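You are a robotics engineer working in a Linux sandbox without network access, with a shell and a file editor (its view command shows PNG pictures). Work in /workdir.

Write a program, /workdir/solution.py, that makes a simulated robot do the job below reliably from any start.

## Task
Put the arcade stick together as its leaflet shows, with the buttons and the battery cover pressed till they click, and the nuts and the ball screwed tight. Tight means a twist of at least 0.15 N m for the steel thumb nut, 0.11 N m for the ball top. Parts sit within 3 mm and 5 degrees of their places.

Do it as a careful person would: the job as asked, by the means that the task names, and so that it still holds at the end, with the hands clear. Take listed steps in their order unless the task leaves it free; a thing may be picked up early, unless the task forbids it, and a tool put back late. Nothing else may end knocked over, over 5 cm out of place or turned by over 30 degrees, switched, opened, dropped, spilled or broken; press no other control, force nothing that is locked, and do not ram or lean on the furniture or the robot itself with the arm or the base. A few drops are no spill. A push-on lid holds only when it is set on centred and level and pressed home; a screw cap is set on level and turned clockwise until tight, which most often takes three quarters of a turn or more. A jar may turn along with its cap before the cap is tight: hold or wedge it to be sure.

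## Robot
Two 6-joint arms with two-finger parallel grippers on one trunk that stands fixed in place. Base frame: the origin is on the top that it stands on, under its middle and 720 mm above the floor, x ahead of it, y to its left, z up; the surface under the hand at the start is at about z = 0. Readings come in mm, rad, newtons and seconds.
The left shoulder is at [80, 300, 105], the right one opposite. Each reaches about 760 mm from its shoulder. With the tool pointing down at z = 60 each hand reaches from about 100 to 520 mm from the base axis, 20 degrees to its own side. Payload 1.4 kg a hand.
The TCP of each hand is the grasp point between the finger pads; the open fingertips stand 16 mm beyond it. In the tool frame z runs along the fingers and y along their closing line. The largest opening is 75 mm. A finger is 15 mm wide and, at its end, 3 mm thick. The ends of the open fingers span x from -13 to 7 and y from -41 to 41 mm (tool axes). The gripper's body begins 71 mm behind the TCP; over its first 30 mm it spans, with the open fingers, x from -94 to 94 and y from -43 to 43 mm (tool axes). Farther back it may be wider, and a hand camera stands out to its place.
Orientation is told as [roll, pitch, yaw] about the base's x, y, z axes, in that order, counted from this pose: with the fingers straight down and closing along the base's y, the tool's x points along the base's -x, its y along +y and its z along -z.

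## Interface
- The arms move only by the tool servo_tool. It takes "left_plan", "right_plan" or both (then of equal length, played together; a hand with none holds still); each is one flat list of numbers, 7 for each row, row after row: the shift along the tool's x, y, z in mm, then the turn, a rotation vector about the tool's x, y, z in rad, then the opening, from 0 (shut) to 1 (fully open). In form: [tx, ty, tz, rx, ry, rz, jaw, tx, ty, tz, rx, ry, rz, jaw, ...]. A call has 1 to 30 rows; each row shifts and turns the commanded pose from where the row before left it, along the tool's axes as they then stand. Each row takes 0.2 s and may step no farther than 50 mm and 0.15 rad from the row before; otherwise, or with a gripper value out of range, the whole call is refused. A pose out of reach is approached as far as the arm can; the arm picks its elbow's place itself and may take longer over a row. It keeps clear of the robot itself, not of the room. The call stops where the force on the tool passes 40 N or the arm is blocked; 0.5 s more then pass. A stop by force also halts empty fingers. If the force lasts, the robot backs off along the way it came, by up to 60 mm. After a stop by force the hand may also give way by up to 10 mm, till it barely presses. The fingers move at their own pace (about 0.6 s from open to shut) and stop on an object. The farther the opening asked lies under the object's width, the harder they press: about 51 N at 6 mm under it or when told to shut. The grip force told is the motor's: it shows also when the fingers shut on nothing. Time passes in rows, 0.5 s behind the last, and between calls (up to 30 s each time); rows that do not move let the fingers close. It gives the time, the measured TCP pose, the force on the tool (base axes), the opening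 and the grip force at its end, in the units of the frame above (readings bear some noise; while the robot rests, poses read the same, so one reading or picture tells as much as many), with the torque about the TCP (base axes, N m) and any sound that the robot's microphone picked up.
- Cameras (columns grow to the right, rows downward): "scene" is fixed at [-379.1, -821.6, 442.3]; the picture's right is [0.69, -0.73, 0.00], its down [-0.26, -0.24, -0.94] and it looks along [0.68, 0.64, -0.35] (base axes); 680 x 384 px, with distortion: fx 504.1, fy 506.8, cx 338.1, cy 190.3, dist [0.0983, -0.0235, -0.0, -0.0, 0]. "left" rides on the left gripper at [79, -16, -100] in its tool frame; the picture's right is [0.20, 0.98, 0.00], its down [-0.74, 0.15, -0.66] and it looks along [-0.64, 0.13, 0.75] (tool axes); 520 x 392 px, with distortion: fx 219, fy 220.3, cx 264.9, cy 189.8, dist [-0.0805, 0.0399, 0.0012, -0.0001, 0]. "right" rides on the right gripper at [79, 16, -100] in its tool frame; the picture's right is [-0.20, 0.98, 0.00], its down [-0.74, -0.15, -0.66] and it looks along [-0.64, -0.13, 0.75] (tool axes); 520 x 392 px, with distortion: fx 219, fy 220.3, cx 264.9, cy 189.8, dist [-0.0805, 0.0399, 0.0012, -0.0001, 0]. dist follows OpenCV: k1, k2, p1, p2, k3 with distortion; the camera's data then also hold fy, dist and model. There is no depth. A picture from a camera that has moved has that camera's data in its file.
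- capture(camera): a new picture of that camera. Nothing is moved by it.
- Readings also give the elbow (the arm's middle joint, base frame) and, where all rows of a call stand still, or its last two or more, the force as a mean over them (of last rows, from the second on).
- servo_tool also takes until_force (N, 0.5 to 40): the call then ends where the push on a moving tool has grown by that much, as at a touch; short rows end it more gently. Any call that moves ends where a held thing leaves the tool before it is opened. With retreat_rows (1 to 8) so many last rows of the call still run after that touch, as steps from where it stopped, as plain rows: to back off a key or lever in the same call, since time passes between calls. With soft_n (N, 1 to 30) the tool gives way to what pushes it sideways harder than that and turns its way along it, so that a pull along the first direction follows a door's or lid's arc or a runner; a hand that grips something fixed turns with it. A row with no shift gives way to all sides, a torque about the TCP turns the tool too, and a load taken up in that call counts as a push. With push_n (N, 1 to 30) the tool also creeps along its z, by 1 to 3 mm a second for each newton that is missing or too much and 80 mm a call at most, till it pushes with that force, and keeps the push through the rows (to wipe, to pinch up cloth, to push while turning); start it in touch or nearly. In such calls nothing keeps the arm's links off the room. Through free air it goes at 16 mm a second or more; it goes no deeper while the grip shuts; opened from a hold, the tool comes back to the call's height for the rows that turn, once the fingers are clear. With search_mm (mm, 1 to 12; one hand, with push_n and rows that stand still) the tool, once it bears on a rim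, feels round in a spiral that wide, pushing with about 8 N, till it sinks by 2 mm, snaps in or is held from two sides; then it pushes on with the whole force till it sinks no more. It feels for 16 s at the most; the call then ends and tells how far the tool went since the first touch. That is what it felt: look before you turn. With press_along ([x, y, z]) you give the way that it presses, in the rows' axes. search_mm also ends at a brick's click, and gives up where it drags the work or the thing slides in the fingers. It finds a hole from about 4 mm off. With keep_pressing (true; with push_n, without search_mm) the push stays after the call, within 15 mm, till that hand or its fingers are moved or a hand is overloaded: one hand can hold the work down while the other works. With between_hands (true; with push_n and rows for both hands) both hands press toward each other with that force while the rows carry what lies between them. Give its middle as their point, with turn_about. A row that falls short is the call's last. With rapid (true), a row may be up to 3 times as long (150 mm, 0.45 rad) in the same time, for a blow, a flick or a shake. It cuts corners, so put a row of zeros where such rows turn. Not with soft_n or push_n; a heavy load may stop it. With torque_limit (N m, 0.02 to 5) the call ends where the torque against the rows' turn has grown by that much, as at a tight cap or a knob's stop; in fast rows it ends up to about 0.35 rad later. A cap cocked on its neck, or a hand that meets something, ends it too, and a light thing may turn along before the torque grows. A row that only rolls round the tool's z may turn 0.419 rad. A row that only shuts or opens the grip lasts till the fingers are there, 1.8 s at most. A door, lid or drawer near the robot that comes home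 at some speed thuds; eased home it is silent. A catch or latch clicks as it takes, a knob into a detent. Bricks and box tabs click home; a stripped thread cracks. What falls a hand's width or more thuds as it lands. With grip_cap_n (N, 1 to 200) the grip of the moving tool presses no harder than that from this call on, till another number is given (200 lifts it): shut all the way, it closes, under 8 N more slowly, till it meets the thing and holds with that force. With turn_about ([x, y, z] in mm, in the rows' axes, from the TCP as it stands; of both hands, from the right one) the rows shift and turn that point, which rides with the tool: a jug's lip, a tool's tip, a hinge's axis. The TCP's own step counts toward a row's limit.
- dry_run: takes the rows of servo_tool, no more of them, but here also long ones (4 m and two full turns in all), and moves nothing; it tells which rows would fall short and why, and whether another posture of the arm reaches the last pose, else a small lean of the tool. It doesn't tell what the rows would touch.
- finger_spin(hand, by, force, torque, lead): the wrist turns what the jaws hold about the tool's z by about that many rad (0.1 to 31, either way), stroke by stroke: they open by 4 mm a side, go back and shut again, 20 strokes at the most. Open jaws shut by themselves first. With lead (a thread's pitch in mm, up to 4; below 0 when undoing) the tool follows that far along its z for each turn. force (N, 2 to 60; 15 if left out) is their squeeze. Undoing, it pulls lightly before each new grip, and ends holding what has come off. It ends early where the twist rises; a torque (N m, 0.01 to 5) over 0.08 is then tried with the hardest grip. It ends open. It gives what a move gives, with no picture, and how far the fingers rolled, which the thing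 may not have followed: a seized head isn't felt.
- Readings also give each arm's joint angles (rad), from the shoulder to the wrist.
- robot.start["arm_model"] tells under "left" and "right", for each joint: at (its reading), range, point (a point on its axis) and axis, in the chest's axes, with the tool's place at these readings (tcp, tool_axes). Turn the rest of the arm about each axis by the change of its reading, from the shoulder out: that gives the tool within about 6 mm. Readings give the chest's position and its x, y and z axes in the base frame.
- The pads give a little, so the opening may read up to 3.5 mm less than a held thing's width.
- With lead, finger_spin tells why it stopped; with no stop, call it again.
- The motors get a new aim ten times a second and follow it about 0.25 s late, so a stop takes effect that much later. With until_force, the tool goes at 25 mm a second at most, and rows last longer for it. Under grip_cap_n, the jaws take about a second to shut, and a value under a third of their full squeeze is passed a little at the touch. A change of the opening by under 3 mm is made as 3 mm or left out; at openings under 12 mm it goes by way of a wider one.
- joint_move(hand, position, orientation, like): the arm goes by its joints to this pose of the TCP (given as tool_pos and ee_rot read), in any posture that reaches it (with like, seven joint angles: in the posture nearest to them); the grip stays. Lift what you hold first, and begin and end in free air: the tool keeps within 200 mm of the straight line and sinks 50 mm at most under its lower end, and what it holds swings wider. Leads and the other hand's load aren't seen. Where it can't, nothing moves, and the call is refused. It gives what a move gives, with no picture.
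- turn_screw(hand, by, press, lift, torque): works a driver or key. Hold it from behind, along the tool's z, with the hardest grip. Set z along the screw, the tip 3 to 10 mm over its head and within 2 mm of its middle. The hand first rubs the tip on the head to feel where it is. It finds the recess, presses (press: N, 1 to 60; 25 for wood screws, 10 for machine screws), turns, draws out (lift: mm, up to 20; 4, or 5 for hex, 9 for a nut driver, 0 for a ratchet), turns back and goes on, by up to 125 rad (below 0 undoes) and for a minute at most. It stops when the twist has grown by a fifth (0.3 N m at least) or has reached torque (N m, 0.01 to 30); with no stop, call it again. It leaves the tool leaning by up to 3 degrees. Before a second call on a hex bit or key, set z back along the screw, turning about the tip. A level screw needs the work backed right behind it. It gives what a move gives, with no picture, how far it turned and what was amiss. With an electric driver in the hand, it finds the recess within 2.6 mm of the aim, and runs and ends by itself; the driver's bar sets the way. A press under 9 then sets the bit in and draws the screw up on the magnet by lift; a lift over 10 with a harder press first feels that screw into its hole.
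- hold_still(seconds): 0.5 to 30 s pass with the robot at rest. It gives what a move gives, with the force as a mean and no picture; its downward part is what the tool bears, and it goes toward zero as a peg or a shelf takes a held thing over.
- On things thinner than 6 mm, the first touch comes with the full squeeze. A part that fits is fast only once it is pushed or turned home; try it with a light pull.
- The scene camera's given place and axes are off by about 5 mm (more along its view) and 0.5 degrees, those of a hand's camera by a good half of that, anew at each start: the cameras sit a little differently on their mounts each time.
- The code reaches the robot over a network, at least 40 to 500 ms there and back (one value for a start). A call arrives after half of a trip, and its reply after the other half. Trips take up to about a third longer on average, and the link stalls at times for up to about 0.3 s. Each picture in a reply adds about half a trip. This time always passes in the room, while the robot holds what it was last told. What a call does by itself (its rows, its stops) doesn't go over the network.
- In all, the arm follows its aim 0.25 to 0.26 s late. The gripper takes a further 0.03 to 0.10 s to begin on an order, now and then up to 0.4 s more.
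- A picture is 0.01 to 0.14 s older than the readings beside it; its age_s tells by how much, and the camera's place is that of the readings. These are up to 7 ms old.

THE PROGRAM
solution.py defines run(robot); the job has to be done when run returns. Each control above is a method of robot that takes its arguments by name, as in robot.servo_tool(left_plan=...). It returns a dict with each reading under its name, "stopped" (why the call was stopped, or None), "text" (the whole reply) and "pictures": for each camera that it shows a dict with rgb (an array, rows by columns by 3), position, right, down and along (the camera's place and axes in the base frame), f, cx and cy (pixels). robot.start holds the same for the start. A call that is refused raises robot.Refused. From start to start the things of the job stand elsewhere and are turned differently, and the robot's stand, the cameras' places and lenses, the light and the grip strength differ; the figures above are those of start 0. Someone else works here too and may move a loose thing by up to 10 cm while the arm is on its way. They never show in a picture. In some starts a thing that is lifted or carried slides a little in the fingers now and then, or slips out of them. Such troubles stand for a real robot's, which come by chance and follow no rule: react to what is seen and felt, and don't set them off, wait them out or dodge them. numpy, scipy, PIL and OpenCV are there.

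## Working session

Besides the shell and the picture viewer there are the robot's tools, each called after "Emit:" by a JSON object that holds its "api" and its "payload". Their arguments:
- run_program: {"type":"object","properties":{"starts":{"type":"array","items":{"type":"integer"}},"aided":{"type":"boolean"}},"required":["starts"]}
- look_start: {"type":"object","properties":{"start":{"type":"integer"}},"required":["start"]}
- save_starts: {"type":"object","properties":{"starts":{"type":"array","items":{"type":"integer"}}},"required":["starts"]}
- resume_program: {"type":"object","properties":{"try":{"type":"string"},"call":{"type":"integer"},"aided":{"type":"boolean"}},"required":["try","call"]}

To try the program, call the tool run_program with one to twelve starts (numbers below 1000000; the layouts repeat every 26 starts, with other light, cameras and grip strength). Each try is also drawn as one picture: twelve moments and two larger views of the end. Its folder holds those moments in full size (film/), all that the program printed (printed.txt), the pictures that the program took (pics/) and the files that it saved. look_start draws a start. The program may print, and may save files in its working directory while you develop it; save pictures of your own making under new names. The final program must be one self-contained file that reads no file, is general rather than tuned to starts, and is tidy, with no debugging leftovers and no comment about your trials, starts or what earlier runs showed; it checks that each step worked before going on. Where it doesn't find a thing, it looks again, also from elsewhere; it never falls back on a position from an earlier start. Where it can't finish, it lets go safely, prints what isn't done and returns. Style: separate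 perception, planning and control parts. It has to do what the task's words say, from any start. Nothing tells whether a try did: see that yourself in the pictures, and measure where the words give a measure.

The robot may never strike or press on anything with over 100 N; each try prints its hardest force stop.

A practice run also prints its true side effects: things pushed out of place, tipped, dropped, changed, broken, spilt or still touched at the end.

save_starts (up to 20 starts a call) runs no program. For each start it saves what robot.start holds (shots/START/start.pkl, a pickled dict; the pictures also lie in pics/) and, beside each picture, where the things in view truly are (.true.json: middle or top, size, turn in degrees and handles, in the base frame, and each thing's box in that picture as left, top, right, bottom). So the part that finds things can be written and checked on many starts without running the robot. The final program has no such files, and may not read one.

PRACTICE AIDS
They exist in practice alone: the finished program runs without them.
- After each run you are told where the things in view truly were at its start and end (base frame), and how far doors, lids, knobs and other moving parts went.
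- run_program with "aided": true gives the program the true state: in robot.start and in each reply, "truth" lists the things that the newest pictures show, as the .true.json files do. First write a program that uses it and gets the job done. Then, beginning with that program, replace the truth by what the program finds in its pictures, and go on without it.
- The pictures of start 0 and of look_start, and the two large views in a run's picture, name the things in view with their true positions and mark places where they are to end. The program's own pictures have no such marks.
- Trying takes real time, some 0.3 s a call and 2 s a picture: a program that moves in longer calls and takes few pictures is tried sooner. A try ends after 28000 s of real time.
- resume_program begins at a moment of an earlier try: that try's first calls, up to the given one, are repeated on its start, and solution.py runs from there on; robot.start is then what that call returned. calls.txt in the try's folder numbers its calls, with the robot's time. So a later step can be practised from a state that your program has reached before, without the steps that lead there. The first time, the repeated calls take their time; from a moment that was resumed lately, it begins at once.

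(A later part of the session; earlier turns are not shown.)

```bash
cd /workdir; cat src/00_head.py src/10_geometry.py src/20_kit.py
```

```text
"""Assemble the arcade stick with the right arm, in the order of its leaflet.

Lengths are in mm and angles in rad. A pose is a 4 x 4 matrix. The world frame is
the base frame, levelled so that z = 0 is the table. The file has five parts:
geometry, the kit, perception, planning and control, and the job that uses them.
"""
from dataclasses import dataclass
from functools import cached_property

import cv2
import numpy as np
from scipy.ndimage import gaussian_filter1d
from scipy.optimize import least_squares
from scipy.spatial import ConvexHull
from scipy.spatial.transform import Rotation

DEG = np.pi / 180


class Trouble(Exception):
    """A step did not work out."""


# ======================================================================== geometry

def shift(x=0.0, y=0.0, z=0.0):
    pose = np.eye(4)
    pose[:3, 3] = x, y, z
    return pose


def turn(axis, angle):
    """Turn about x, y or z (0, 1, 2); an array of angles gives a stack of poses."""
    cos, sin = np.cos(angle), np.sin(angle)
    i, j = (axis + 1) % 3, (axis + 2) % 3
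    pose = np.zeros(np.shape(angle) + (4, 4)) + np.eye(4)
    pose[..., i, i] = pose[..., j, j] = cos
    pose[..., j, i], pose[..., i, j] = sin, -sin
    return pose


def nudge(step):
    """Pose of six numbers: a shift, then a rotation vector."""
    pose = shift(*step[:3])
    pose[:3, :3] = Rotation.from_rotvec(step[3:]).as_matrix()
    return pose


def step_of(pose):
    """The six numbers of a pose, or of each pose in a stack."""
    return np.concatenate([pose[..., :3, 3], Rotation.from_matrix(pose[..., :3, :3]).as_rotvec()], -1)


def inverse(pose):
    return np.linalg.inv(pose)


def carry(pose, points):
    return np.asarray(points, float) @ pose[:3, :3].T + pose[:3, 3]


def upright(x, y, z, yaw=0.0):
    return shift(x, y, z) @ turn(2, yaw)


def yaw_of(pose):
    return np.arctan2(pose[1, 0] - pose[0, 1], pose[0, 0] + pose[1, 1])


def tilt_of(pose):
    return np.arccos(np.clip(pose[2, 2], -1, 1))


def apart(pose, other):
    """The distance of two poses as seen from above."""
    return np.linalg.norm(pose[:2, 3] - other[:2, 3])


def wrap(angle, period=2 * np.pi):
    return (angle + period / 2) % period - period / 2


def cross_matrix(v):
    return np.array([[0, -v[2], v[1]], [v[2], 0, -v[0]], [-v[1], v[0], 0]])


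def adjoint(pose):
    """Maps a small step in the pose's own frame to the same motion in its parent's."""
    rot = pose[:3, :3]
    return np.block([[rot, cross_matrix(pose[:3, 3]) @ rot], [np.zeros((3, 3)), rot]])


def spread(mm, degrees):
    """Covariance of a step from its deviations (one number or three of each kind)."""
    return np.diag(np.r_[np.ones(3) * mm, np.ones(3) * degrees * DEG] ** 2)


def jacobian(function, at, delta=1e-5):
    base = function(at)
    return np.stack([(function(at + delta * e) - base) / delta for e in np.eye(len(at))], -1)


FINGERS_DOWN = np.diag([-1.0, 1.0, -1.0, 1.0])
ARM_FOOT = np.array([60.0, -300.0, 105.0])
SHOULDER_OUT, UPPER_ARM, FOREARM, WRIST_DROP = 20.0, 264.0, (245.0, 60.0), 74.0
WRIST_TO_TCP = np.array([44.0, 0.0, 166.25])
JOINT_LOW = np.array([-2.583, -1.536, 0.035, -1.536, 0.035, -2.059])
JOINT_HIGH = np.array([3.019, 2.059, 3.054, 1.536, 3.107, 2.059])


def arm_frames(joints):
    """Frames of the shoulder, the elbow, the two wrist joints and the tool."""
    q = np.moveaxis(np.asarray(joints), -1, 0)
    shoulder = shift(*ARM_FOOT) @ turn(2, q[0]) @ shift(SHOULDER_OUT) @ turn(1, q[1])
    elbow = shoulder @ shift(z=UPPER_ARM) @ turn(1, q[2] - np.pi / 2)
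    pitch = elbow @ shift(FOREARM[0], 0, FOREARM[1]) @ turn(1, q[3] - np.pi / 2)
    wrist = pitch @ shift(z=-WRIST_DROP)
    tool = wrist @ turn(0, np.pi / 2 - q[4]) @ turn(2, -q[5]) @ FINGERS_DOWN @ shift(*WRIST_TO_TCP)
    return shoulder, elbow, pitch, wrist, tool


def tool_at(joints):
    return arm_frames(joints)[-1]


def joints_for(tool):
    """Elbow-up joint angles for a tool pose (or a stack); NaN where it is out of reach."""
    wrist = tool[..., :3, 3] - tool[..., :3, :3] @ WRIST_TO_TCP - ARM_FOOT
    swing = np.arctan2(wrist[..., 1], wrist[..., 0])
    m = turn(2, -swing) @ tool @ FINGERS_DOWN
    pitch = np.arctan2(m[..., 0, 2], m[..., 2, 2])
    side = -np.arcsin(np.clip(m[..., 1, 2], -1, 1))
    roll = np.arctan2(m[..., 1, 0], m[..., 1, 1])
    out = np.hypot(wrist[..., 0], wrist[..., 1]) - SHOULDER_OUT + WRIST_DROP * np.sin(pitch)
    up = wrist[..., 2] + WRIST_DROP * np.cos(pitch)
    forearm = np.hypot(*FOREARM)
    cos = (out ** 2 + up ** 2 - UPPER_ARM ** 2 - forearm ** 2) / (2 * UPPER_ARM * forearm)
    bend = np.arccos(np.where(np.abs(cos) < 1, cos, np.nan))
    shoulder = np.arctan2(out, up) - np.arctan2(forearm * np.sin(bend), UPPER_ARM + forearm * np.cos(bend))
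    elbow = bend + np.arctan2(FOREARM[1], FOREARM[0])
    return np.stack([swing, shoulder, elbow, pitch + np.pi - shoulder - elbow, np.pi / 2 - side, -roll], -1)


def joint_room(joints):
    """How far the nearest joint is from its limit; negative where the pose is out of reach."""
    return np.nan_to_num(np.minimum(joints - JOINT_LOW, JOINT_HIGH - joints).min(-1), nan=-1.0)


class Piece:
    """A convex solid, or a flat mark, given by its corner points."""

    def __init__(self, points, outlined=True):
        self.points = np.asarray(points, float)
        self.outlined = outlined
        self.flat = np.ptp(self.points[:, 2]) < 1e-6
        self.centre = self.points.mean(0)
        self.radius = np.linalg.norm(self.points - self.centre, axis=1).max()
        if not self.flat:
            self.planes = np.unique(ConvexHull(self.points).equations.round(6), axis=0)

    def hides(self, eye, points, margin):
        """Which points cannot be seen from the eye, with the piece grown by the margin."""
        hidden = np.zeros(len(points), bool)
        if self.flat:
            return hidden
        rays, middle = points - eye, self.centre - eye
        aside = middle @ middle - (rays @ middle) ** 2 / np.einsum("ij,ij->i", rays, rays)
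        near = aside < (self.radius + 2 * abs(margin)) ** 2
        if near.any():
            rate = self.planes[:, :3] @ rays[near].T + 1e-12
            cross = (margin - self.planes[:, :3] @ eye - self.planes[:, 3])[:, None] / rate
            enter, leave = np.where(rate < 0, cross, -np.inf).max(0), np.where(rate > 0, cross, np.inf).min(0)
            hidden[near] = (enter < leave) & (enter < 1) & (leave > 0)
        return hidden

    def distance(self, points):
        """A lower bound of each point's distance from the piece; negative inside."""
        return (self.planes[:, :3] @ points.T + self.planes[:, 3:]).max(0)

    @cached_property
    def lid(self):
        """Points on the piece's top, a few mm apart."""
        top = self.points[:, 2].max()
        rim = self.points[self.points[:, 2] > top - 0.35 * np.ptp(self.points[:, 2])]
        low, high = rim.min(0), rim.max(0)
        grid = np.stack(np.meshgrid(*(np.linspace(low[i], high[i], int((high[i] - low[i]) / 6) + 2) for i in (0, 1)),
                                    top - 0.01), -1).reshape(-1, 3)
        return np.vstack([rim[::1 + len(rim) // 40], grid[self.distance(grid) < 0.5]])


def lathe(profile, at=(0.0, 0.0), outlined=True, sides=48):
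    """A piece turned about a vertical axis, from (radius, height) pairs."""
    angles = np.arange(sides) * 2 * np.pi / sides
    return Piece([(at[0] + r * np.cos(a), at[1] + r * np.sin(a), z) for r, z in profile for a in angles], outlined)


def block(half_x, half_y, heights, at=(0.0, 0.0), corner=0.0, outlined=True):
    """A box, or with one height a flat rectangle, whose upright edges may be rounded."""
    arc = np.linspace(0, np.pi / 2, 5 if corner else 1)
    return Piece([(at[0] + sx * (half_x - corner + corner * np.cos(a)),
                   at[1] + sy * (half_y - corner + corner * np.sin(a)), z)
                  for z in heights for sx in (-1, 1) for sy in (-1, 1) for a in arc], outlined)


# ========================================================================= the kit
# The case's frame lies in the middle of its top: x to the player's right, y away from them.
# A part's frame lies in the middle of its foot.

CASE_TOP = 46.0
CASE_HALF = (134.7, 87.8)
RINGS = {"green": (100, 8), "yellow": (52, 10), "red": (4, 2),
         "purple": (96, -46), "orange": (48, -44), "blue": (0, -52)}
SMALL_HOLES = ((62, 63), (106, 63))
BAY, WELL = (-14, 59), (-88, -8)
STUDS = ((-88, -52), (-88, 36))
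STUD_TOP = 19.0

CASE_BODY = block(*CASE_HALF, (-CASE_TOP, 0), outlined=False)
CASE_STUDS = [lathe([(3, 0), (3, STUD_TOP)], at, outlined=False, sides=12) for at in STUDS]
CASE_MARKS = [block(*CASE_HALF, (0,)), block(27.55, 15.45, (0,), BAY), block(22.75, 22.75, (0,), WELL),
              *(lathe([(radius, 0)], at) for at in RINGS.values() for radius in (20.7, 15.2)),
              *(lathe([(11.6, 0)], at) for at in SMALL_HOLES)]

# A paint is a hue and its leeway in degrees, and ranges of saturation and brightness.
PAINTS = {"red": (3, 10, (0.45, 1), (0.12, 1)), "orange": (24, 6.5, (0.78, 1), (0.38, 1)),
          "yellow": (53, 7.5, (0.7, 1), (0.3, 1)), "green": (115, 28, (0.35, 1), (0.15, 1)),
          "blue": (210, 16, (0.38, 1), (0.25, 1)), "purple": (285, 30, (0.28, 1), (0.18, 1)),
          "teal": (171, 16, (0.35, 1), (0.15, 1)), "white": (0, 180, (0, 0.34), (0.48, 1)),
          "steel": (0, 180, (0, 0.42), (0.3, 1)), "grey": (0, 180, (0, 0.36), (0.17, 0.75)),
          "black": (0, 180, (0, 0.5), (0, 0.45)), "wood": (37, 9, (0.42, 0.92), (0.13, 1))}


@dataclass(eq=False)
class Kind:
    """What a sort of part looks like, and where the fingers take it."""
    name: str
    pieces: list
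    paint: str
    face: Piece             # a flat patch that shows the paint from wherever it is seen
    grip_width: float
    grip_height: float      # of the pads' hold, above the foot
    grip_depth: float       # how far the fingertips reach beyond that hold
    period: float = 0.0     # the turn after which it looks the same; 0 if it is round

    def __post_init__(self):
        self.solids = [piece for piece in self.pieces if not piece.flat]
        corners = np.vstack([piece.points for piece in self.solids])
        self.height = corners[:, 2].max()
        self.radius = np.hypot(*corners[:, :2].T).max()
        self.grip_level = self.grip_height - self.grip_depth


def button(colour, radius):
    pieces = [lathe([(radius - 3.2, 0), (radius - 3.2, 16)]), lathe([(radius, 16), (radius, 19.5)]),
              lathe([(radius - 4, 19.5), (radius - 4, 27.5), (radius - 5, 28.5)])]
    return Kind(f"{colour} button", pieces, colour, lathe([(radius - 1, 22)]), 2 * radius - 8, 24.5, 4)


BUTTONS = {"white": button("white", 14), **{colour: button(colour, 17) for colour in RINGS}}
BATTERY = Kind("battery pack", [block(27, 15, (0, 32.5))], "teal", block(27, 15, (24,)), 30, 28, 4, np.pi)
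COVER = Kind("battery cover", [block(30.6, 18.8, (0, 14), corner=3)], "grey", block(30.6, 18.8, (11,)),
             37.6, 8.5, 5.5, np.pi)
JOYSTICK = Kind("joystick unit",
                [block(22, 22, (0, 22)), block(26, 58, (22, 28)), block(26, 58, (28,)),
                 lathe([(4.5, 28), (4.5, 65.5)], sides=16), lathe([(2.9, 65.5), (2.9, 76)], sides=16),
                 lathe([(3.4, 28)], (0, 44), sides=16), lathe([(3.4, 28)], (0, -44), sides=16)],
                "steel", block(26, 58, (28,)), 9, 52, 12, np.pi)
NUT = Kind("thumb nut", [lathe([(11.5, 0), (11.5, 9)]), lathe([(11.5, 9)]), lathe([(2.9, 9)], sides=16)],
           "steel", lathe([(11.5, 9)]), 23, 5, 3.5)
SLEEVE = Kind("shaft sleeve", [lathe([(8.7, 0), (8.7, 33)]), lathe([(4.9, 33)])], "red", lathe([(8.7, 16)]),
              17.4, 23, 9)
WASHER = Kind("dust washer", [lathe([(21, 0), (21, 3.2)]), lathe([(13.7, 3.2), (13.7, 11)]), lathe([(9.6, 11)])],
              "black", lathe([(21, 4)]), 26.5, 7.5, 3.5)
BALL = Kind("ball top", [lathe([(17 * np.cos(a), 15 + 17 * np.sin(a)) for a in np.linspace(-1.08, 1.5, 14)], sides=32)],
            "red", lathe([(17, 15)]), 34, 15, 8)

# A finger's cross sections: z, near and far x, and the inner and outer y at each of the two.
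FINGER_SECTIONS = ((11.75, 6.4, -5.6, 0.0, 0.0, 2.4, 1.8), (-16.3, 7.8, -28.2, 0.2, 0.35, 6.4, 3.0),
                   (-52.0, 8.0, -61.3, 3.0, 5.6, 21.1, 18.0), (-71.0, 8.0, -94.0, 3.0, 5.6, 22.0, 22.0))
FINGER_TIP = 13.3
HAND_BODY = block(52, 50, (-101, -70), (-42, 0), outlined=False)


def finger(side, width=0.0):
    corners = [[(x, side * (width / 2 + y), z) for x, y in ((near, inner), (near, outer), (far, inner_far),
                                                            (far, outer_far))]
               for z, near, far, inner, inner_far, outer, outer_far in FINGER_SECTIONS]
    return [Piece(corners[i] + corners[i + 1], outlined=i < 2) for i in range(len(corners) - 1)]


FINGERS = {side: finger(side) for side in (-1, 1)}


def hand_pieces(width):
    """The hand's pieces and their poses in the tool's frame."""
    return [(HAND_BODY, np.eye(4))] + [(piece, shift(y=side * width / 2))
                                       for side, pieces in FINGERS.items() for piece in pieces]
```

```bash
cd /workdir; cat src/30_outline.py src/32_calibration.py
```

```text
# ====================================================================== perception

@dataclass
class Fit:
    pose: np.ndarray            # of the thing, in the camera's frame
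    information: np.ndarray     # what the edges alone say about a step of that pose
    measured: np.ndarray        # the step to where the edges alone would put it
    seen: int                   # outline points in view
    support: float              # the share of them that lie on an edge


class Picture:
    """One picture with its lens, and the fitting of known outlines to its edges."""
    CAP = 9.0

    def __init__(self, data):
        self.rgb = np.asarray(data["rgb"])
        self.size = np.array(self.rgb.shape[1::-1])
        self.focal = np.array([data["f"], data.get("fy", data["f"])], float)
        self.middle = np.array([data["cx"], data["cy"]], float)
        self.dist = np.array(data.get("dist", np.zeros(5)), float)
        self.image = self.rgb.astype(np.float32)
        red, green, blue = np.moveaxis(self.image, -1, 0)
        self.channels = np.dstack([(red + green + blue) / 3, red - green, (red + green) / 2 - blue])
        smooth = cv2.GaussianBlur(self.channels, (0, 0), 0.8)
        self.slopes = [cv2.Sobel(smooth, cv2.CV_32F, dx, 1 - dx) / 8 for dx in (1, 0)]
        self.hsv = cv2.split(cv2.cvtColor(cv2.GaussianBlur(self.image, (0, 0), 0.7) / 255, cv2.COLOR_RGB2HSV))
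        self._painted = {}

    def painted(self, paint):
        """Which pixels show a paint: 255 where they do, else 0."""
        if paint not in self._painted:
            (hue, leeway, saturation, brightness), (h, s, v) = PAINTS[paint], self.hsv
            self._painted[paint] = np.uint8(255) * ((180 - np.abs(np.abs(h - hue) - 180) <= leeway)
                                                    & (s >= saturation[0]) & (s <= saturation[1])
                                                    & (v >= brightness[0]) & (v <= brightness[1] + 1e-3))
        return self._painted[paint]

    def pixels(self, points):
        """Where points of the camera's frame show."""
        depth = np.maximum(points[..., 2], 1.0)
        x, y = points[..., 0] / depth, points[..., 1] / depth
        k1, k2, p1, p2, k3 = self.dist
        r2 = np.minimum(x * x + y * y, 4.0)
        gain = 1 + r2 * (k1 + r2 * (k2 + r2 * k3))
        bent = np.stack([x * gain + 2 * p1 * x * y + p2 * (r2 + 2 * x * x),
                         y * gain + p1 * (r2 + 2 * y * y) + 2 * p2 * x * y], -1)
        return bent * self.focal + self.middle

    def rays(self, pixels):
        plain = (np.asarray(pixels, float).reshape(-1, 1, 2) - self.middle) / self.focal
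        stop = (cv2.TERM_CRITERIA_COUNT, 20, 0)
        flat = cv2.undistortPointsIter(plain, np.eye(3), self.dist, None, None, stop).reshape(-1, 2)
        return np.c_[flat, np.ones(len(flat))]

    def shows(self, pixels, border=4):
        return ((pixels >= border) & (pixels <= self.size - 1 - border)).all(-1)

    @staticmethod
    def sample(image, pixels, how=cv2.INTER_LINEAR):
        pixels = np.ascontiguousarray(pixels, np.float32)
        return cv2.remap(image, pixels, None, how, borderMode=cv2.BORDER_REPLICATE)

    def _rim(self, piece, pose):
        """Points round the piece's outline, about 2.5 pixels apart, and the way it runs."""
        seen = carry(pose, piece.points)
        depth = np.maximum(seen[:, 2], 5.0)
        flat = seen[:, :2] / depth[:, None]
        order = cv2.convexHull((flat * 1000).astype(np.float32), returnPoints=False).ravel()
        order = np.r_[order, order[0]]
        corners, depth = piece.points[order], depth[order]
        run = np.r_[0, np.cumsum(np.linalg.norm(np.diff(flat[order], axis=0), axis=1))] * self.focal[0]
        marks = np.linspace(0, run[-1], int(np.clip(run[-1] / 2.5, 12, 260)), endpoint=False) + 1e-3
        i = np.minimum(np.searchsorted(run, marks) - 1, len(run) - 2)
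        part = (marks - run[i]) / np.maximum(run[i + 1] - run[i], 1e-9)
        part = part * depth[i] / (part * depth[i] + (1 - part) * depth[i + 1])
        along = corners[i + 1] - corners[i]
        return corners[i] + part[:, None] * along, along / (np.linalg.norm(along, axis=1)[:, None] + 1e-9)

    def outline(self, pieces, pose, blockers=(), keep=None):
        """The visible outline points in the thing's frame, their pixels and outward normals.

        Blockers are (piece, its pose in the camera's frame, margin)."""
        eye = inverse(pose)[:3, 3]
        points, ways = [], []
        for piece in pieces:
            if piece.outlined:
                rim, way = self._rim(piece, pose)
                free = np.ones(len(rim), bool) if keep is None else keep(rim)
                for other in pieces:
                    if other is not piece:
                        free &= ~other.hides(eye, rim, -0.15)
                points.append(rim[free])
                ways.append(way[free])
        points, ways = np.vstack(points), np.vstack(ways)
        seen = carry(pose, points)
        free = self.shows(self.pixels(seen)) & (seen[:, 2] > 15) & ~self.hidden(seen, blockers)
        points, ways, seen = points[free], ways[free], seen[free]
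        pixels = self.pixels(seen)
        tangent = self.pixels(carry(pose, points + 0.05 * ways)) - pixels
        tangent /= np.linalg.norm(tangent, axis=1)[:, None] + 1e-12
        return points, pixels, tangent[:, ::-1] * [1, -1]

    @staticmethod
    def hidden(points, blockers):
        hidden = np.zeros(len(points), bool)
        for piece, pose, margin in blockers:
            back = inverse(pose)
            hidden |= piece.hides(back[:3, 3], carry(back, points), margin)
        return hidden

    def edge_strength(self, pixels, normals):
        """Capped contrast across an outline; pixels may hold several trial outlines."""
        by_x, by_y = (self.sample(slope, pixels) for slope in self.slopes)
        across = np.linalg.norm(by_x * normals[..., :1] + by_y * normals[..., 1:], axis=-1)
        along = np.linalg.norm(by_y * normals[..., :1] - by_x * normals[..., 1:], axis=-1)
        return np.clip(across - 0.5 * along, 0, self.CAP).mean(-1) / self.CAP

    def _best_slide(self, pixels, normals, reach):
        """The shift in the picture that lays an outline best on edges."""
        steps = np.arange(-np.ceil(reach), np.ceil(reach) + 1)
        slides = np.stack(np.meshgrid(steps, steps), -1).reshape(-1, 2)
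        few = slice(None, None, max(1, len(pixels) // 120))
        score = self.edge_strength(pixels[few] + slides[:, None], normals[few])
        return slides[np.argmax(score * (1 - 0.15 * (slides ** 2).sum(1) / reach ** 2))]

    def _edge_offsets(self, pixels, normals, reach):
        """How far the nearest clear edge lies along each normal, and its contrast."""
        steps = np.arange(-reach - 2, reach + 2.01, 0.25)
        line = pixels[:, None] + steps[:, None] * normals[:, None]
        aside = normals[:, None, ::-1] * [1, -1]
        profile = sum(self.sample(self.channels, line + k * aside, cv2.INTER_CUBIC) for k in (-1, 0, 1)) / 3
        slope = 4 * np.linalg.norm(gaussian_filter1d(profile, 2.2, axis=1, order=1), axis=2)
        peak = (slope[:, 1:-1] >= slope[:, :-2]) & (slope[:, 1:-1] > slope[:, 2:]) & (np.abs(steps[1:-1]) <= reach)
        merit = peak * np.sqrt(slope[:, 1:-1]) * np.exp(-0.5 * (steps[1:-1] / reach) ** 2)
        row, best = np.arange(len(pixels)), merit.argmax(1) + 1
        before, top, after = (slope[row, best + k] for k in (-1, 0, 1))
        offset = steps[best] + 0.125 * (before - after) / np.minimum(before - 2 * top + after, -1e-6)
        return np.clip(offset, -reach, reach), top * peak.any(1)

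    def fit(self, pieces, pose, covariance, blockers=(), reach=3.0, keep=None):
        """Moves a thing's pose, as far as its covariance allows, till its outline lies on edges."""
        prior, guess = np.linalg.inv(covariance), pose
        stages = ([None] if reach > 3 else []) + [3.0, 2.0, 1.5, 1.5]
        for window in stages:
            points, pixels, normals = self.outline(pieces, pose, blockers, keep)
            if len(points) < 10:
                return Fit(guess, np.zeros((6, 6)), np.zeros(6), len(points), 0.0)
            if window is None:
                offsets, trust = normals @ self._best_slide(pixels, normals, reach), np.ones(len(points))
            else:
                offsets, contrast = self._edge_offsets(pixels, normals, window)
                trust = np.clip((contrast - 2.0) / 8.0, 0, 1)
            rates = jacobian(lambda s: (self.pixels(carry(pose @ nudge(s), points)) * normals).sum(1), np.zeros(6))
            strayed, step = step_of(inverse(guess) @ pose), np.zeros(6)
            noise = 0.6 * max(1.0, np.sqrt(len(points) / 60))
            for width in (2.0, 1.0, 0.5, 0.5) if window else (50.0,):
                weight = trust / (1 + ((offsets - rates @ step) / (width * (window or 2.0) / 2)) ** 2) / noise ** 2
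                information, pull = rates.T @ (weight[:, None] * rates), rates.T @ (weight * offsets)
                step = np.linalg.solve(information + prior, pull - prior @ strayed)
            pose = pose @ nudge(step)
        measured = np.linalg.solve(information + 1e-4 * prior, pull - information @ step)
        on_edge = (np.abs(offsets - rates @ step) < 0.8) & (trust > 0.1)
        return Fit(pose, information, measured, len(points), on_edge.mean())


@dataclass
class Stance:
    """The arm as it reads: joint angles, which way each was last driven, and the opening."""
    joints: np.ndarray
    drive: np.ndarray
    width: float


@dataclass
class Shot:
    """A picture, and how the arm stood and what it held when it was taken."""
    picture: Picture
    stance: Stance
    held: object = None


class Calibration:
    """Learns, from views of the case, where the hand and its camera truly are.

    The unknowns are the joints' zero offsets, their sag and play, the camera's seat on the
    hand, the height and lean of the stand, and each place where the case has stood."""
    OFFSET, SAG, PLAY, SEAT, STAND = slice(0, 6), slice(6, 9), slice(9, 15), slice(15, 21), slice(21, 24)
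    MEAN = np.r_[np.zeros(6), np.array([0.5, 0.15, 0.95, -0.15, -0.03, 0, -0.03, -0.1, -0.05]) * DEG, np.zeros(9)]
    DEVIATION = np.r_[np.array([0.6, 0.6, 0.6, 3, 3, 3, 0.3, 0.2, 0.3, 0.04, 0.02, 0.02, 0.03, 0.04, 0.03]) * DEG,
                      np.full(3, 3.0), np.full(3, 0.35 * DEG), 4.0, 0.7 * DEG, 0.7 * DEG]
    TOOL_NOISE = spread(0.3, 0.1)

    def __init__(self, nominal_seat):
        self.nominal_seat = nominal_seat
        self.values, self.mean, self.deviation = self.MEAN.copy(), self.MEAN.copy(), self.DEVIATION.copy()
        self.covariance = np.diag(self.deviation ** 2)
        self.views, self.finger_views = [], []

    @property
    def knows_case(self):
        return len(self.values) > len(self.MEAN)

    def _pick(self, values):
        return self.values if values is None else values

    def _stand(self, values):
        height, roll, pitch = values[self.STAND]
        return shift(*ARM_FOOT) @ shift(z=height) @ turn(0, roll) @ turn(1, pitch) @ shift(*-ARM_FOOT)

    def _joint_errors(self, joints, values):
        *links, tool = arm_frames(joints)
        load = (tool @ shift(-30, 0, -130))[..., :2, 3]
        outward = np.stack([np.cos(joints[..., 0]), np.sin(joints[..., 0])], -1)
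        errors = np.zeros_like(joints) + values[self.OFFSET]
        for i, link in enumerate(links[:3]):
            errors[..., i + 1] += values[self.SAG][i] * ((load - link[..., :2, 3]) * outward).sum(-1) / 300
        return errors

    def tool(self, joints, drive=0.0, values=None):
        """The true pose of the tool for joint readings."""
        values = self._pick(values)
        return self._stand(values) @ tool_at(joints + self._joint_errors(joints, values) + drive * values[self.PLAY])

    def joints(self, tool):
        """The joint readings that put the tool truly at a pose."""
        true = joints_for(inverse(self._stand(self.values)) @ tool)
        return true - self._joint_errors(true - self.values[self.OFFSET], self.values)

    def seat(self, values=None):
        """The camera's pose in the tool's frame."""
        return nudge(self._pick(values)[self.SEAT]) @ self.nominal_seat

    def camera(self, stance, values=None):
        return self.tool(stance.joints, stance.drive, values) @ self.seat(values)

    def case(self, values=None, first=-3):
        x, y, yaw = self._pick(values)[first:][:3]
        return upright(x, y, CASE_TOP, yaw)

    def _in_view(self, stance, place):
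        def seen(values):
            return inverse(self.camera(stance, values)) @ place(values)
        pose = seen(self.values)
        rates = jacobian(lambda values: step_of(inverse(pose) @ seen(values)), self.values)
        return pose, rates @ self.covariance @ rates.T + self._noise(pose)

    def case_in_view(self, stance):
        """The case's pose in the camera's frame, and the covariance of a step of it."""
        return self._in_view(stance, self.case)

    def view_noise(self, stance, pose):
        """The covariance with which a pose of the world is known in the camera's frame."""
        return self._in_view(stance, lambda values: pose)[1]

    def _noise(self, case_seen):
        to_case = adjoint(inverse(self.seat() @ case_seen))
        return to_case @ self.TOOL_NOISE @ to_case.T

    def add_case_place(self, pose):
        """The case is seen for the first time, or has been moved."""
        place = [pose[0, 3], pose[1, 3], yaw_of(pose)]
        self.values, self.mean = np.r_[self.values, place], np.r_[self.mean, place]
        self.deviation = np.r_[self.deviation, 40.0, 40.0, 0.3]
        self.solve()

    @staticmethod
    def _whitener(information, noise):
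        weights, axes = np.linalg.eigh(np.linalg.solve(np.eye(6) + information @ noise, information))
        return np.sqrt(np.maximum(weights, 0))[:, None] * axes.T

    def add_view(self, stance, fit):
        pose = fit.pose @ nudge(fit.measured)
        self.views.append((stance.joints, stance.drive, inverse(pose),
                           self._whitener(fit.information, self._noise(pose)), len(self.values) - 3))
        self.solve()

    def add_finger_view(self, fit):
        pose = fit.pose @ nudge(fit.measured)
        self.finger_views.append((inverse(pose), self._whitener(fit.information, spread(0.15, 0.1))))
        self.solve()

    def _misfits(self, values):
        misfits = [whiten @ step_of(back @ inverse(self.seat(values))) for back, whiten in self.finger_views]
        if self.views:
            joints, drives, backs, whiteners, firsts = (np.array(column) for column in zip(*self.views))
            cases = {first: self.case(values, first) for first in set(firsts)}
            seen = inverse(self.tool(joints, drives, values) @ self.seat(values)) @ [cases[i] for i in firsts]
            misfits += list((whiteners @ step_of(backs @ seen)[..., None])[..., 0])
        return np.reshape(misfits, (-1, 6))

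    def solve(self):
        for _ in range(3):
            misfits = self._misfits(self.values)
            weight = np.repeat(1 / (1 + (misfits ** 2).sum(1) / 30), 6)
            rates = jacobian(self._misfits, self.values).reshape(-1, len(self.values))
            self.covariance = np.linalg.inv(rates.T @ (weight[:, None] * rates) + np.diag(self.deviation ** -2.0))
            step = self.covariance @ (rates.T @ (weight * misfits.ravel())
                                      + (self.values - self.mean) / self.deviation ** 2)
            self.values = self.values - step
            if np.abs(step / self.deviation).max() < 0.05:
                break


def pose_of(position, rotation):
    pose = shift(*position)
    pose[:3, :3] = rotation.as_matrix()
    return pose


def read_tool(reply):
    return pose_of(reply["right_tool_pos"], Rotation.from_euler("xyz", reply["right_ee_rot"])) @ FINGERS_DOWN


def read_camera(data):
    return pose_of(data["position"], Rotation.from_matrix(np.array([data["right"], data["down"], data["along"]]).T))


def read_joints(reply):
    """The joint angles, sharpened by the reading of the tool's pose."""
    joints = np.delete(np.array(reply["right_joint angles"], float), 2)
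    back, scale = inverse(read_tool(reply)), np.r_[np.full(3, 0.1), np.full(3, 5e-4)]

    def misfit(q):
        return np.r_[step_of(back @ tool_at(q)) / scale, (q - joints) / 5e-4]
    return joints - np.linalg.lstsq(jacobian(misfit, joints), misfit(joints), rcond=None)[0]
```

```bash
cd /workdir; cat src/34_finder.py src/36_scene.py
```

```text
CELL = 3.0
CELLS = np.stack(np.meshgrid(np.arange(0, 700, CELL), np.arange(-680, 260, CELL), indexing="ij"), -1)


@dataclass(eq=False)
class Thing:
    """A part and its pose: in the world, in the case's frame if mounted, in the tool's if held."""
    kind: Kind
    pose: np.ndarray
    score: float = 1.0

    def solids(self, frame=np.eye(4)):
        return [(piece, frame @ self.pose) for piece in self.kind.solids]

    def covers(self, other):
        """Whether the middle of another thing lies within this one, or nearly."""
        x, y, _ = carry(inverse(self.pose), other.pose[:3, 3])
        return (np.abs([x, y]) < np.abs(self.kind.face.points[:, :2]).max(0) + 8).all()


class View:
    """A picture with the camera's place in the world and the solids known to be in its way."""

    def __init__(self, picture, camera, solids):
        self.picture, self.camera, self.back = picture, camera, inverse(camera)
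        self.blockers = [(piece, self.back @ pose, 1.2) for piece, pose in solids]
        self._planes = {}

    def behind(self, solids):
        """The same view with more solids in its way."""
        view = View(self.picture, self.camera, solids)
        view.blockers += self.blockers
        return view

    def sight(self, points):
        """The pixels of world points, and how well each is seen (0 if not at all)."""
        seen = carry(self.back, points)
        pixels, distance = self.picture.pixels(seen), np.linalg.norm(seen, axis=1)
        clear = self.picture.shows(pixels, 2) & (seen[:, 2] > 0.45 * distance) & (distance < 520)
        clear[clear] = ~self.picture.hidden(seen[clear], self.blockers)
        return pixels, clear * (200 / np.maximum(distance, 150)) ** 3

    def from_above(self, paint, height):
        """Where a paint shows on a level plane, cell by cell, and how well each cell is seen."""
        if height not in self._planes:
            pixels, weight = self.sight(np.c_[CELLS.reshape(-1, 2), np.full(CELLS.size // 2, height)])
            self._planes[height] = (pixels.reshape(CELLS.shape).astype(np.float32),
                                    weight.reshape(CELLS.shape[:2]).astype(np.float32))
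        pixels, weight = self._planes[height]
        return self.picture.sample(self.picture.painted(paint), pixels) / np.float32(255), weight

    def fit(self, pieces, pose, covariance, reach, ignore=()):
        """Fits an outline; both poses are in the world."""
        blockers = [blocker for blocker in self.blockers if blocker[0] not in (*pieces, *ignore)]
        fit = self.picture.fit(pieces, self.back @ pose, covariance, blockers, reach)
        fit.pose = self.camera @ fit.pose
        return fit


def face_stencils(face, yaw):
    """The cells inside a face and those in a band round it."""
    steps = np.arange(-np.ceil(face.radius / CELL) - 4, np.ceil(face.radius / CELL) + 5) * CELL
    cells = np.stack(np.meshgrid(steps, steps, indexing="ij"), -1) @ turn(2, yaw)[:2, :2]
    sides = ConvexHull(face.points[:, :2]).equations
    outside = (cells @ sides[:, :2].T + sides[:, 2]).max(-1)
    return (outside < -1).astype(np.float32), ((outside > 4) & (outside < 11)).astype(np.float32)


def paint_share(views, paint, height):
    """The share of the views that show a paint in each cell, and whether the cell is seen."""
    layers = [view.from_above(paint, height) for view in views]
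    total = sum(weight for _, weight in layers)
    seen = np.minimum(total / 0.1, 1)
    return seen * sum(shown * weight for shown, weight in layers) / (total + 1e-6), seen


def likely_places(kind, views):
    """Places where the kind's paint fills its face, with table and not that paint round it; best first."""
    share, seen = paint_share(views, kind.paint, kind.face.centre[2])
    wood, _ = paint_share(views, "wood", kind.face.centre[2])

    def means(stencil, *layers):
        total = cv2.filter2D(seen, -1, stencil) + 0.1 * stencil.sum()
        return [cv2.filter2D(layer, -1, stencil) / total for layer in layers]

    def likeness(inside, band):
        (filled,), (spilled, table) = means(inside, share), means(band, share, wood)
        return filled * (1 - spilled) * (0.6 + 0.4 * table)
    yaws = np.arange(0, kind.period, 12 * DEG) if kind.period else np.zeros(1)
    scores = np.array([likeness(*face_stencils(kind.face, yaw)) for yaw in yaws])
    best = scores.max(0)
    peaks = np.argwhere((best == cv2.dilate(best, np.ones((9, 9)))) & (best > 0.2))
    return sorted((Thing(kind, upright(*CELLS[i, j], 0, yaws[scores[:, i, j].argmax()]), best[i, j]) for i, j in peaks),
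                  key=lambda thing: -thing.score)


def upright_spread(kind, mm, degrees, height=0.5):
    """Covariance of a part that stands upright, its place known so well."""
    return spread([mm, mm, height], [0.1, 0.1, degrees if kind.period else 0.01])


def examine(thing, views, least=0.01):
    """Fits a thing that stands on the table to its best views and scores it; None if none shows it well."""
    kind, pose = thing.kind, thing.pose
    probes = np.vstack([kind.face.points[::max(1, len(kind.face.points) // 8)], [0, 0, kind.height]])
    sights = [view.sight(carry(pose, probes))[1] for view in views]
    merits = np.array([sight.mean() * (sight > 0).mean() ** 2 for sight in sights])
    best = [i for i in np.argsort(-merits)[:4] if merits[i] > max(0.15 * merits.max(), least)]
    if not best:
        return None
    for mm, degrees, reach in ((4.0, 6.0, 7.0), (1.0, 1.5, 2.0)):
        fits = [views[i].fit(kind.pieces, pose, upright_spread(kind, mm, degrees), reach) for i in best]
        weights = [merits[i] * fit.support ** 4 + 1e-9 for i, fit in zip(best, fits)]
        step = np.average([step_of(inverse(pose) @ fit.pose) for fit in fits], 0, weights)
        pose = pose @ upright(*step[:2], 0, step[5])
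    return Thing(kind, pose, np.average([fit.support for fit in fits], weights=[fit.seen + 1e-9 for fit in fits]))


def ring_pattern(view):
    """The case's rough pose from its coloured rings, with the rings' middles in its frame and in the world."""
    layers = {colour: view.from_above(colour, CASE_TOP + 2) for colour in RINGS}
    glows = {colour: np.sqrt(cv2.GaussianBlur(shown * (weight > 0), (0, 0), 12 / CELL))
             for colour, (shown, weight) in layers.items()}
    best = 0.0, np.eye(4)
    for yaw in np.arange(0, 360, 4) * DEG:
        score = sum(np.roll(glows[colour], -np.round(turn(2, yaw)[:2, :2] @ at / CELL).astype(int), (0, 1))
                    for colour, at in RINGS.items())
        if score.max() > best[0]:
            best = score.max(), upright(*CELLS.reshape(-1, 2)[score.argmax()], CASE_TOP, yaw)
    known, found = [], []
    for colour, (shown, weight) in layers.items():
        distance = np.linalg.norm(CELLS - carry(best[1], [*RINGS[colour], 0])[:2], axis=-1)
        ring = shown * (distance < 32)
        if (weight[distance < 22] > 0).all() and ring.sum() * CELL ** 2 > 300:
            known.append([*RINGS[colour], 0])
            found.append([*np.average(CELLS.reshape(-1, 2), 0, ring.ravel()), CASE_TOP + 2])
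    return best[1], np.array(known, float), np.array(found)


class Scene:
    """What the hand's camera has shown of the case, the parts and the rest of the table."""
    FAIR_FIT, SURE_FIT = 0.62, 0.8
    CASE_SHIFT = spread([1.5, 1.5, 0.01], [0.01, 0.01, 0.5])

    def __init__(self, calibration):
        self.calibration = calibration
        self.loose, self.mounted = [], []
        self.clutter = np.zeros((0, 3))

    def fixtures(self, case):
        """The solids that stand on the case, with their poses in the world."""
        return [(stud, case) for stud in CASE_STUDS] + [solid for thing in self.mounted for solid in thing.solids(case)]

    def standing(self, but=None):
        """The solids of the case, of what is on it and of the loose parts, with their poses in the world."""
        case = self.calibration.case()
        loose = [solid for thing in self.loose if thing is not but for solid in thing.solids()]
        return [(CASE_BODY, case)] + self.fixtures(case) + loose

    def view(self, shot, solids=None):
        """A shot's view, hidden by the hand and the given solids, or else by the case with what is on it."""
        if solids is None:
            solids = [(CASE_BODY, self.calibration.case())] + self.fixtures(self.calibration.case())
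        tool = self.calibration.tool(shot.stance.joints, shot.stance.drive)
        hand = [(piece, tool @ pose) for piece, pose in hand_pieces(shot.stance.width)]
        held = shot.held.solids(tool) if shot.held else []
        return View(shot.picture, tool @ self.calibration.seat(), [*hand, *held, *solids])

    # ------------------------------------------------------------------ the hand and the case

    def see_fingers(self, shot):
        """Learns the camera's seat on the hand from the outline of the empty fingers."""
        def clear(points):
            x, y, z = points.T
            apart_from_other = (shot.stance.width > 10) | (np.abs(y) > 1.2 + 0.12 * np.maximum(0, -z - 5)) & (x > 0)
            return (np.abs(z - FINGER_SECTIONS[1][0]) > 0.2) & (z > -50) & (x > -32) & apart_from_other
        calibration = self.calibration
        covariance = calibration.covariance[calibration.SEAT, calibration.SEAT] + calibration.TOOL_NOISE
        fit = shot.picture.fit(finger(-1, shot.stance.width) + finger(1, shot.stance.width),
                               inverse(calibration.seat()), covariance, (), 6.0, clear)
        if fit.support > 0.5:
            calibration.add_finger_view(fit)

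    def _fit_case(self, shot, seen, covariance, reach):
        """Fits the case's marks, from and to a pose in the camera's frame."""
        view = self.view(shot, ())
        blockers = view.blockers + [(piece, pose, 1.0) for piece, pose in self.fixtures(seen)]
        return shot.picture.fit(CASE_MARKS, seen, covariance, blockers, reach)

    def _case_by_rings(self, shot):
        """Fits the case with no regard to where it last stood; None if too few rings show."""
        view = self.view(shot, ())
        rough, known, found = ring_pattern(view)
        if len(known) < 3:
            return None
        pixels, guess = shot.picture.pixels(carry(view.back, found)), view.back @ rough
        covariance = self.calibration.view_noise(shot.stance, rough) + spread([20, 20, 0.01], [0.01, 0.01, 10])
        prior = np.linalg.cholesky(np.linalg.inv(covariance)).T

        def misfit(step):
            return np.r_[(shot.picture.pixels(carry(guess @ nudge(step), known)) - pixels).ravel(), prior @ step]
        seen = guess @ nudge(least_squares(misfit, np.zeros(6), loss="soft_l1", x_scale="jac").x)
        for reach in (8.0, 3.0):
            fit = self._fit_case(shot, seen, covariance, reach)
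            seen = fit.pose
        return fit if fit.seen > 100 and fit.support > 0.6 else None

    def see_case(self, shot):
        """Learns from the case in a picture; gives its pose as seen from there, or None if it is not seen."""
        calibration, fit = self.calibration, None
        if calibration.knows_case:
            expected, covariance = calibration.case_in_view(shot.stance)
            fit = self._fit_case(shot, expected, covariance + self.CASE_SHIFT, 8.0)
            if fit.seen < 80:
                return None
        if fit is None or fit.support < 0.6:
            fit = self._case_by_rings(shot)
            if fit is None:
                return None
        if calibration.knows_case:
            moved = step_of(inverse(expected) @ fit.pose)[[0, 1, 5]]
            leeway = 3 * np.sqrt(np.diag(covariance))[[0, 1, 5]] + [1.5, 1.5, 0.6 * DEG]
        if not calibration.knows_case or (np.abs(moved) > leeway).any():
            calibration.add_case_place(calibration.camera(shot.stance) @ fit.pose)
        calibration.add_view(shot.stance, fit)
        return calibration.camera(shot.stance) @ fit.pose

    # ------------------------------------------------------------------ loose parts

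    def find(self, kind, views, count=1):
        """Up to so many parts of a kind that stand on the table and are not known yet; best first."""
        found = []
        for place in likely_places(kind, views):
            if sum(thing.score > self.SURE_FIT for thing in found) == count or len(found) == count + 4:
                break
            if not any(thing.covers(place) for thing in self.loose + found):
                found += filter(None, [examine(place, views)])
        return sorted((thing for thing in found if thing.score > self.FAIR_FIT), key=lambda thing: -thing.score)[:count]

    def take_stock(self, shots, kinds):
        """Checks the known parts that show, and looks for the missing ones; tells whether much has changed."""
        views, changed = [self.view(shot) for shot in shots], False
        for thing in list(self.loose):
            others = [solid for other in self.loose if other is not thing for solid in other.solids()
                      if apart(other.pose, thing.pose) < 120]
            again = examine(thing, [view.behind(others) for view in views], 0.2)
            if again and again.score > self.FAIR_FIT:
                changed |= apart(again.pose, thing.pose) > 5
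                thing.pose = again.pose
            elif again and again.score < 0.5:
                self.loose.remove(thing)
                changed = True
        for kind in dict.fromkeys(kinds):
            missing = kinds.count(kind) - sum(thing.kind is kind for thing in self.loose)
            found = self.find(kind, views, missing) if missing > 0 else []
            self.loose += found
            changed |= bool(found)
        return changed

    def map_clutter(self, shots):
        """Takes whatever hides a wide patch of the table for a slope that rises away from the robot."""
        layers = [self.view(shot, self.standing()).from_above("wood", 0.0) for shot in shots]
        seen = sum(weight for _, weight in layers) > 0
        bare = np.any([shown * weight > 0.04 for shown, weight in layers], 0)
        covered = cv2.morphologyEx((seen & ~bare).astype(np.uint8), cv2.MORPH_CLOSE, np.ones((3, 3)))
        covered = cv2.morphologyEx(covered, cv2.MORPH_OPEN, np.ones((15, 15)))
        height = np.zeros(covered.shape)
        for i in range(1, len(height)):
            height[i] = covered[i] * (height[i - 1] + 2.1 * CELL)
        cells, height = CELLS[::2, ::4].reshape(-1, 2), height[::2, ::4].ravel()
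        self.clutter = np.vstack([np.c_[cells, np.full(len(cells), z)][height >= z] for z in np.arange(5, 260, 15.0)])

    # ------------------------------------------------------------------ the part in the hand

    def see_grasped(self, shot, thing):
        """The part in the tool's frame, from a picture in which it is gripped and still stands on the table."""
        fit = self.view(shot).fit(thing.kind.pieces, thing.pose, upright_spread(thing.kind, 2.0, 2.0, 0.2), 4.0)
        tool = self.calibration.tool(shot.stance.joints, shot.stance.drive)
        return Thing(thing.kind, inverse(tool) @ fit.pose, fit.support)

    def see_held(self, shot):
        """The held part again; it keeps its old pose unless it has plainly slid in the fingers."""
        held, tool = shot.held, self.calibration.tool(shot.stance.joints, shot.stance.drive)
        view, to_part = self.view(shot, ()), adjoint(inverse(held.pose))
        fit = view.fit(held.kind.pieces, tool @ held.pose, to_part @ spread([0.7, 0.3, 0.7], 0.5) @ to_part.T, 3.0)
        middle = [0, 0, held.kind.height / 2]
        was, now = (view.picture.pixels(carry(view.back @ pose, middle)) for pose in (tool @ held.pose, fit.pose))
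        if fit.support > 0.8 * held.score and np.linalg.norm(now - was) < 1.5:
            return held
        loose, pose = to_part @ spread([2.0, 0.3, 4.0], [0.5, 5.0, 0.5]) @ to_part.T, tool @ held.pose
        for reach in (16.0, 3.0):
            fit = view.fit(held.kind.pieces, pose, loose, reach)
            pose = fit.pose
        return Thing(held.kind, inverse(tool) @ pose, fit.support)

    def see_mounted(self, shot, case, thing, mm):
        """A part on the case, fitted to a picture that shows the case at the given pose."""
        view = self.view(shot, [(CASE_BODY, case @ shift(z=-1.0))] + self.fixtures(case))
        fit = view.fit(thing.kind.pieces, case @ thing.pose, upright_spread(thing.kind, mm, mm, 0.1), 3.0)
        return Thing(thing.kind, inverse(case) @ fit.pose, fit.support)
```

```bash
cd /workdir; cat src/50_arm.py; cat solution.py; cat dev/lib.py dev/sv.py dev/t11.py
```

```text
# ========================================================================= control

class Arm:
    """Moves the right arm by its joints, and makes up for their friction and softness."""
    DEAD_BAND = np.array([5, 10, 10, 9, 8, 6]) * 1e-3
    STIFFNESS = np.array([80, 80, 80, 10, 10, 10]) * 1e3
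    FULL_OPENING = 75.0

    def __init__(self, robot, calibration):
        self.robot, self.calibration = robot, calibration
        self._take(robot.start)
        self.aim, self.opening = self.joints.copy(), self.width
        self.bias, self.dead_band = np.zeros(6), self.DEAD_BAND.copy()

    def _take(self, reply):
        self.reply = reply
        self.joints, self.width = read_joints(reply), reply["right_width"]
        self.force = np.array(reply["right_contact_force"], float)

    @property
    def stance(self):
        return Stance(self.joints, np.clip((self.aim - self.bias - self.joints) / self.dead_band, -1, 1), self.width)

    @property
    def tool(self):
        return self.calibration.tool(self.joints, self.stance.drive)

    def send(self, aims, opening=None, **options):
        """Plays one row for each aim; tells why it was stopped, if it was."""
        self.opening = self.opening if opening is None else float(np.clip(opening, 0, self.FULL_OPENING))
        for first in range(0, len(aims), 30):
            part = np.array(aims[first:first + 30])
            poses = tool_at(np.vstack([self.aim, part]))
            rows = np.c_[step_of(inverse(poses[:-1]) @ poses[1:]), np.full(len(part), self.opening / self.FULL_OPENING)]
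            self._take(self.robot.servo_tool(right_plan=rows.round(6).ravel().tolist(), **options))
            self.aim = part[-1]
            if self.reply["stopped"]:
                self.aim, self.bias = self.joints.copy(), np.zeros(6)
                return self.reply["stopped"]
        return None

    @staticmethod
    def _between(start, end, pace):
        """Rows along a straight line of the joints, no more than the pace apart."""
        poses = tool_at(np.linspace(start, end, 9))
        steps = step_of(inverse(poses[:-1]) @ poses[1:])
        size = 8 * max(np.linalg.norm(steps[:, :3], axis=1).max() / pace,
                       np.linalg.norm(steps[:, 3:], axis=1).max() / 0.14)
        return list(np.linspace(start, end, int(size) + 2)[1:])

    def _wind_up(self, joints, push):
        """How far the aim must lie beyond the joints for the tool to push down with a force."""
        return -push * jacobian(lambda q: tool_at(q)[2, 3], joints) / self.STIFFNESS

    def move(self, waypoints, opening=None, pace=40.0, push=0.0, touching=False, **options):
        """Goes through joint readings, and at the last of them pushes down with a force."""
        wanted, aims = self.joints, [self.aim]
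        for goal in waypoints:
            start, way = wanted, np.clip((goal - wanted) / 0.003, -1, 1)
            for wanted in self._between(start, goal, pace):
                aims += self._between(aims[-1], wanted + self.bias + way * self.dead_band, 45.0)
        if push:
            aims += self._between(aims[-1], aims[-1] + self._wind_up(wanted, push), 8.0)
        before = self.joints
        stopped = self.send(aims[1:], opening, **options)
        if not (stopped or touching or push):
            lag, moved = self.aim - self.joints, (self.joints - before) * way > 0.003
            surprise = moved * (lag - way * self.dead_band - self.bias)
            self.dead_band = np.clip(self.dead_band + 0.08 * surprise * way, 0.002, 0.04)
            self.bias = np.clip(self.bias + 0.45 * surprise, lag - 1.2 * self.dead_band, lag + 1.2 * self.dead_band)
        return stopped

    def grip(self, opening, **options):
        return self.send([self.aim], opening, **options)
import sys
sys.path.insert(0,'/workdir/dev')
from hx import *
SURVEY=((-28,170,-62),(-15,300,-55),(-22,330,10),(-30,230,25),(10,200,0),(12,325,0),(40,345,-20),(45,320,40),(58,240,-35),(56,225,40))
def run(robot):
    h=H(robot);arm=h.arm
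    try:
        p=arm.tool[:3,3]
        h.go(hand(p[0],p[1],p[2]+60,0,10),hand(280,-350,180,0,10))
        for sw,r,roll in SURVEY:
            h.go(hi(h,hand(60+r*np.cos(sw*DEG),-300+r*np.sin(sw*DEG),155,sw+roll),155),opening=0);h.snap('sweep')
            if (sw,r)==(10,200): h.see_case()
        c=h.cal.case()[:2,3]
        for k,(x,y,z,yaw,tilt,w) in enumerate([(-20,90,150,-40,0,75),(-50,-40,165,20,0,75),(-10,-110,160,70,0,0),(50,-10,120,100,0,40),(10,0,125,0,0,0),(-30,-10,130,0,25,75),(-20,10,110,20,15,0),(50,-10,120,-70,0,75)]):
            h.go(hi(h,hand(c[0]+x,c[1]+y,z,yaw,tilt),z),opening=w);h.snap('case');f=h.see_case();g=h.see_fingers()
        print(len(h.cal.views),len(h.cal.finger_views))
    finally: h.save()
import glob,pickle,json,sys,os
for _f in sorted(glob.glob('/workdir/src/*.py')):
    exec(compile(open(_f).read(),_f,'exec'),globals())
from mont import mont
np.set_printoptions(precision=2,suppress=True,linewidth=200)
def overlay(pic,items,box=None,scale=4,gamma=.7):
    """items: list of (pixels,colour)"""
    allp=np.vstack([i[0] for i in items]) if items else None
    if box is None:
        c=(allp.min(0)+allp.max(0))/2;h=max(np.ptp(allp,axis=0).max()/2+8,10);box=(c[0]-h,c[1]-h,c[0]+h,c[1]+h);scale=scale*75/(2*h)
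    W=int((box[2]-box[0])*scale);H=int((box[3]-box[1])*scale)
    M=np.array([[scale,0,-box[0]*scale],[0,scale,-box[1]*scale]],float)
    im=cv2.warpAffine((255*(pic.rgb[:,:,::-1]/255.)**gamma).astype(np.uint8),M,(W,H),flags=cv2.INTER_CUBIC)
    for p,col in items:
        for u in p@M[:,:2].T+M[:,2]: cv2.circle(im,(int(u[0]*16),int(u[1]*16)),16,col,-1,cv2.LINE_AA,4)
    return im
def truth_of(st):
    T={}
    for c in ('scene','left','right'):
        for t in json.load(open(f'/workdir/shots/{st%26}/pics/000_{c}.true.json'))['things']: T[(t['name'],tuple(t['centre']))]=t
    return list(T.values())
"""survey datasets"""
from hx import *
STARTS=(1,2,6,10,12,13,17,20,23,24,25)
KINDS={**{f'{c} arcade button':k for c,k in BUTTONS.items()},'battery pack':BATTERY,'battery cover':COVER,'joystick unit':JOYSTICK,'steel thumb nut':NUT,'shaft sleeve':SLEEVE,'dust washer':WASHER,'ball top':BALL}
class FakeArm: pass
def load(s,run='026'):
    L=pickle.load(open(f'/workdir/runs/{run}_start{s}/log2.pkl','rb'));f=f'/workdir/tmp/sv_{run}_{s}.pkl'
    h=H.__new__(H);h.arm=FakeArm();h.cal=Calibration(L[0]['seat'])
    if os.path.exists(f): h.cal.__dict__=pickle.load(open(f,'rb'))
    else:
        for k in [4]+list(range(10,18))+[3,5,6,7,8,9,2]:
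            l=L[k];h.pic=Picture(l['data']);h.arm.stance=Stance(**l['stance']);h.arm.width=h.arm.stance.width;h.see_case();h.see_fingers()
        pickle.dump(h.cal.__dict__,open(f,'wb'))
    T={(t['name'],tuple(t['centre'])):t for t in truth_of(s)}
    for l in L:
        for t in l['truth']: T[(t['name'],tuple(t['centre']))]=t
    c=[t for t in T.values() if 'case' in t['name']][0]
    M=h.cal.case()@inverse(upright(*c['centre'][:2],46,c['yaw']*DEG))
    truth=[(KINDS[t['name']],M@upright(*t['centre'][:2],0,t['yaw']*DEG)) for t in T.values() if t['name'] in KINDS]
    return L,h.cal,truth
from sv import *
import time
ALL=[BUTTONS[c] for c in ('white','white',*RINGS)]+[BATTERY,COVER,JOYSTICK,NUT,NUT,SLEEVE,WASHER,BALL]
ims=[]
for s in map(int,sys.argv[1:]):
    L,cal0,truth=load(s);t0=time.time()
    cal=Calibration(L[0]['seat']);sc=Scene(cal);shots=[Shot(Picture(l['data']),Stance(**l['stance'])) for l in L]
    todo=shots[:10];log=''
    for rnd in range(2):
        left=[]
        for sh in todo:
            r=sc.see_case(sh);log+='.' if r is None else 'x'
            if r is None: left.append(sh)
        todo=left;log+=' '
    for sh in shots[10:]:
        sc.see_fingers(sh);r=sc.see_case(sh);log+='.' if r is None else 'x'
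    t1=time.time();V=[sc.view(sh) for sh in shots];sc.take_stock(shots,ALL);t2=time.time();sc.map_clutter(shots)
    M=cal.case()@inverse(cal0.case());out=[]
    for t in sc.loose:
        d=min([apart(M@P,t.pose) for k,P in truth if k is t.kind]+[999])
        out.append(f"{t.kind.name[:3]}{t.score:.2f}"+('' if d<4 else f'!!{d:.0f}@{t.pose[:2,3].round()}'))
    print(s,log,'places',(len(cal.values)-24)//3,len(sc.loose),'t %.0f %.0f %.0f'%(t1-t0,t2-t1,time.time()-t2),' '.join(out))
    sh,_=paint_share(V,'wood',0.);im=cv2.resize(np.dstack([sh*120]*3).astype(np.uint8),None,fx=1.5,fy=1.5)
    P=lambda p:(int((p[1]+680)/2),int(p[0]/2))
    for p in sc.clutter[np.argsort(sc.clutter[:,2])]: cv2.circle(im,P(p),1,(255-int(p[2]),0,int(p[2])),-1)
    for t in sc.loose: cv2.polylines(im,[np.array([P(q) for q in carry(t.pose,t.kind.face.points)[cv2.convexHull(t.kind.face.points[:,:2].astype(np.float32),returnPoints=False).ravel()]])],True,(0,255,0))
    ims.append(im[::-1,::-1].copy())
mont(ims,3,f'tmp/m{sys.argv[1]}.png',sys.argv[1:])
```

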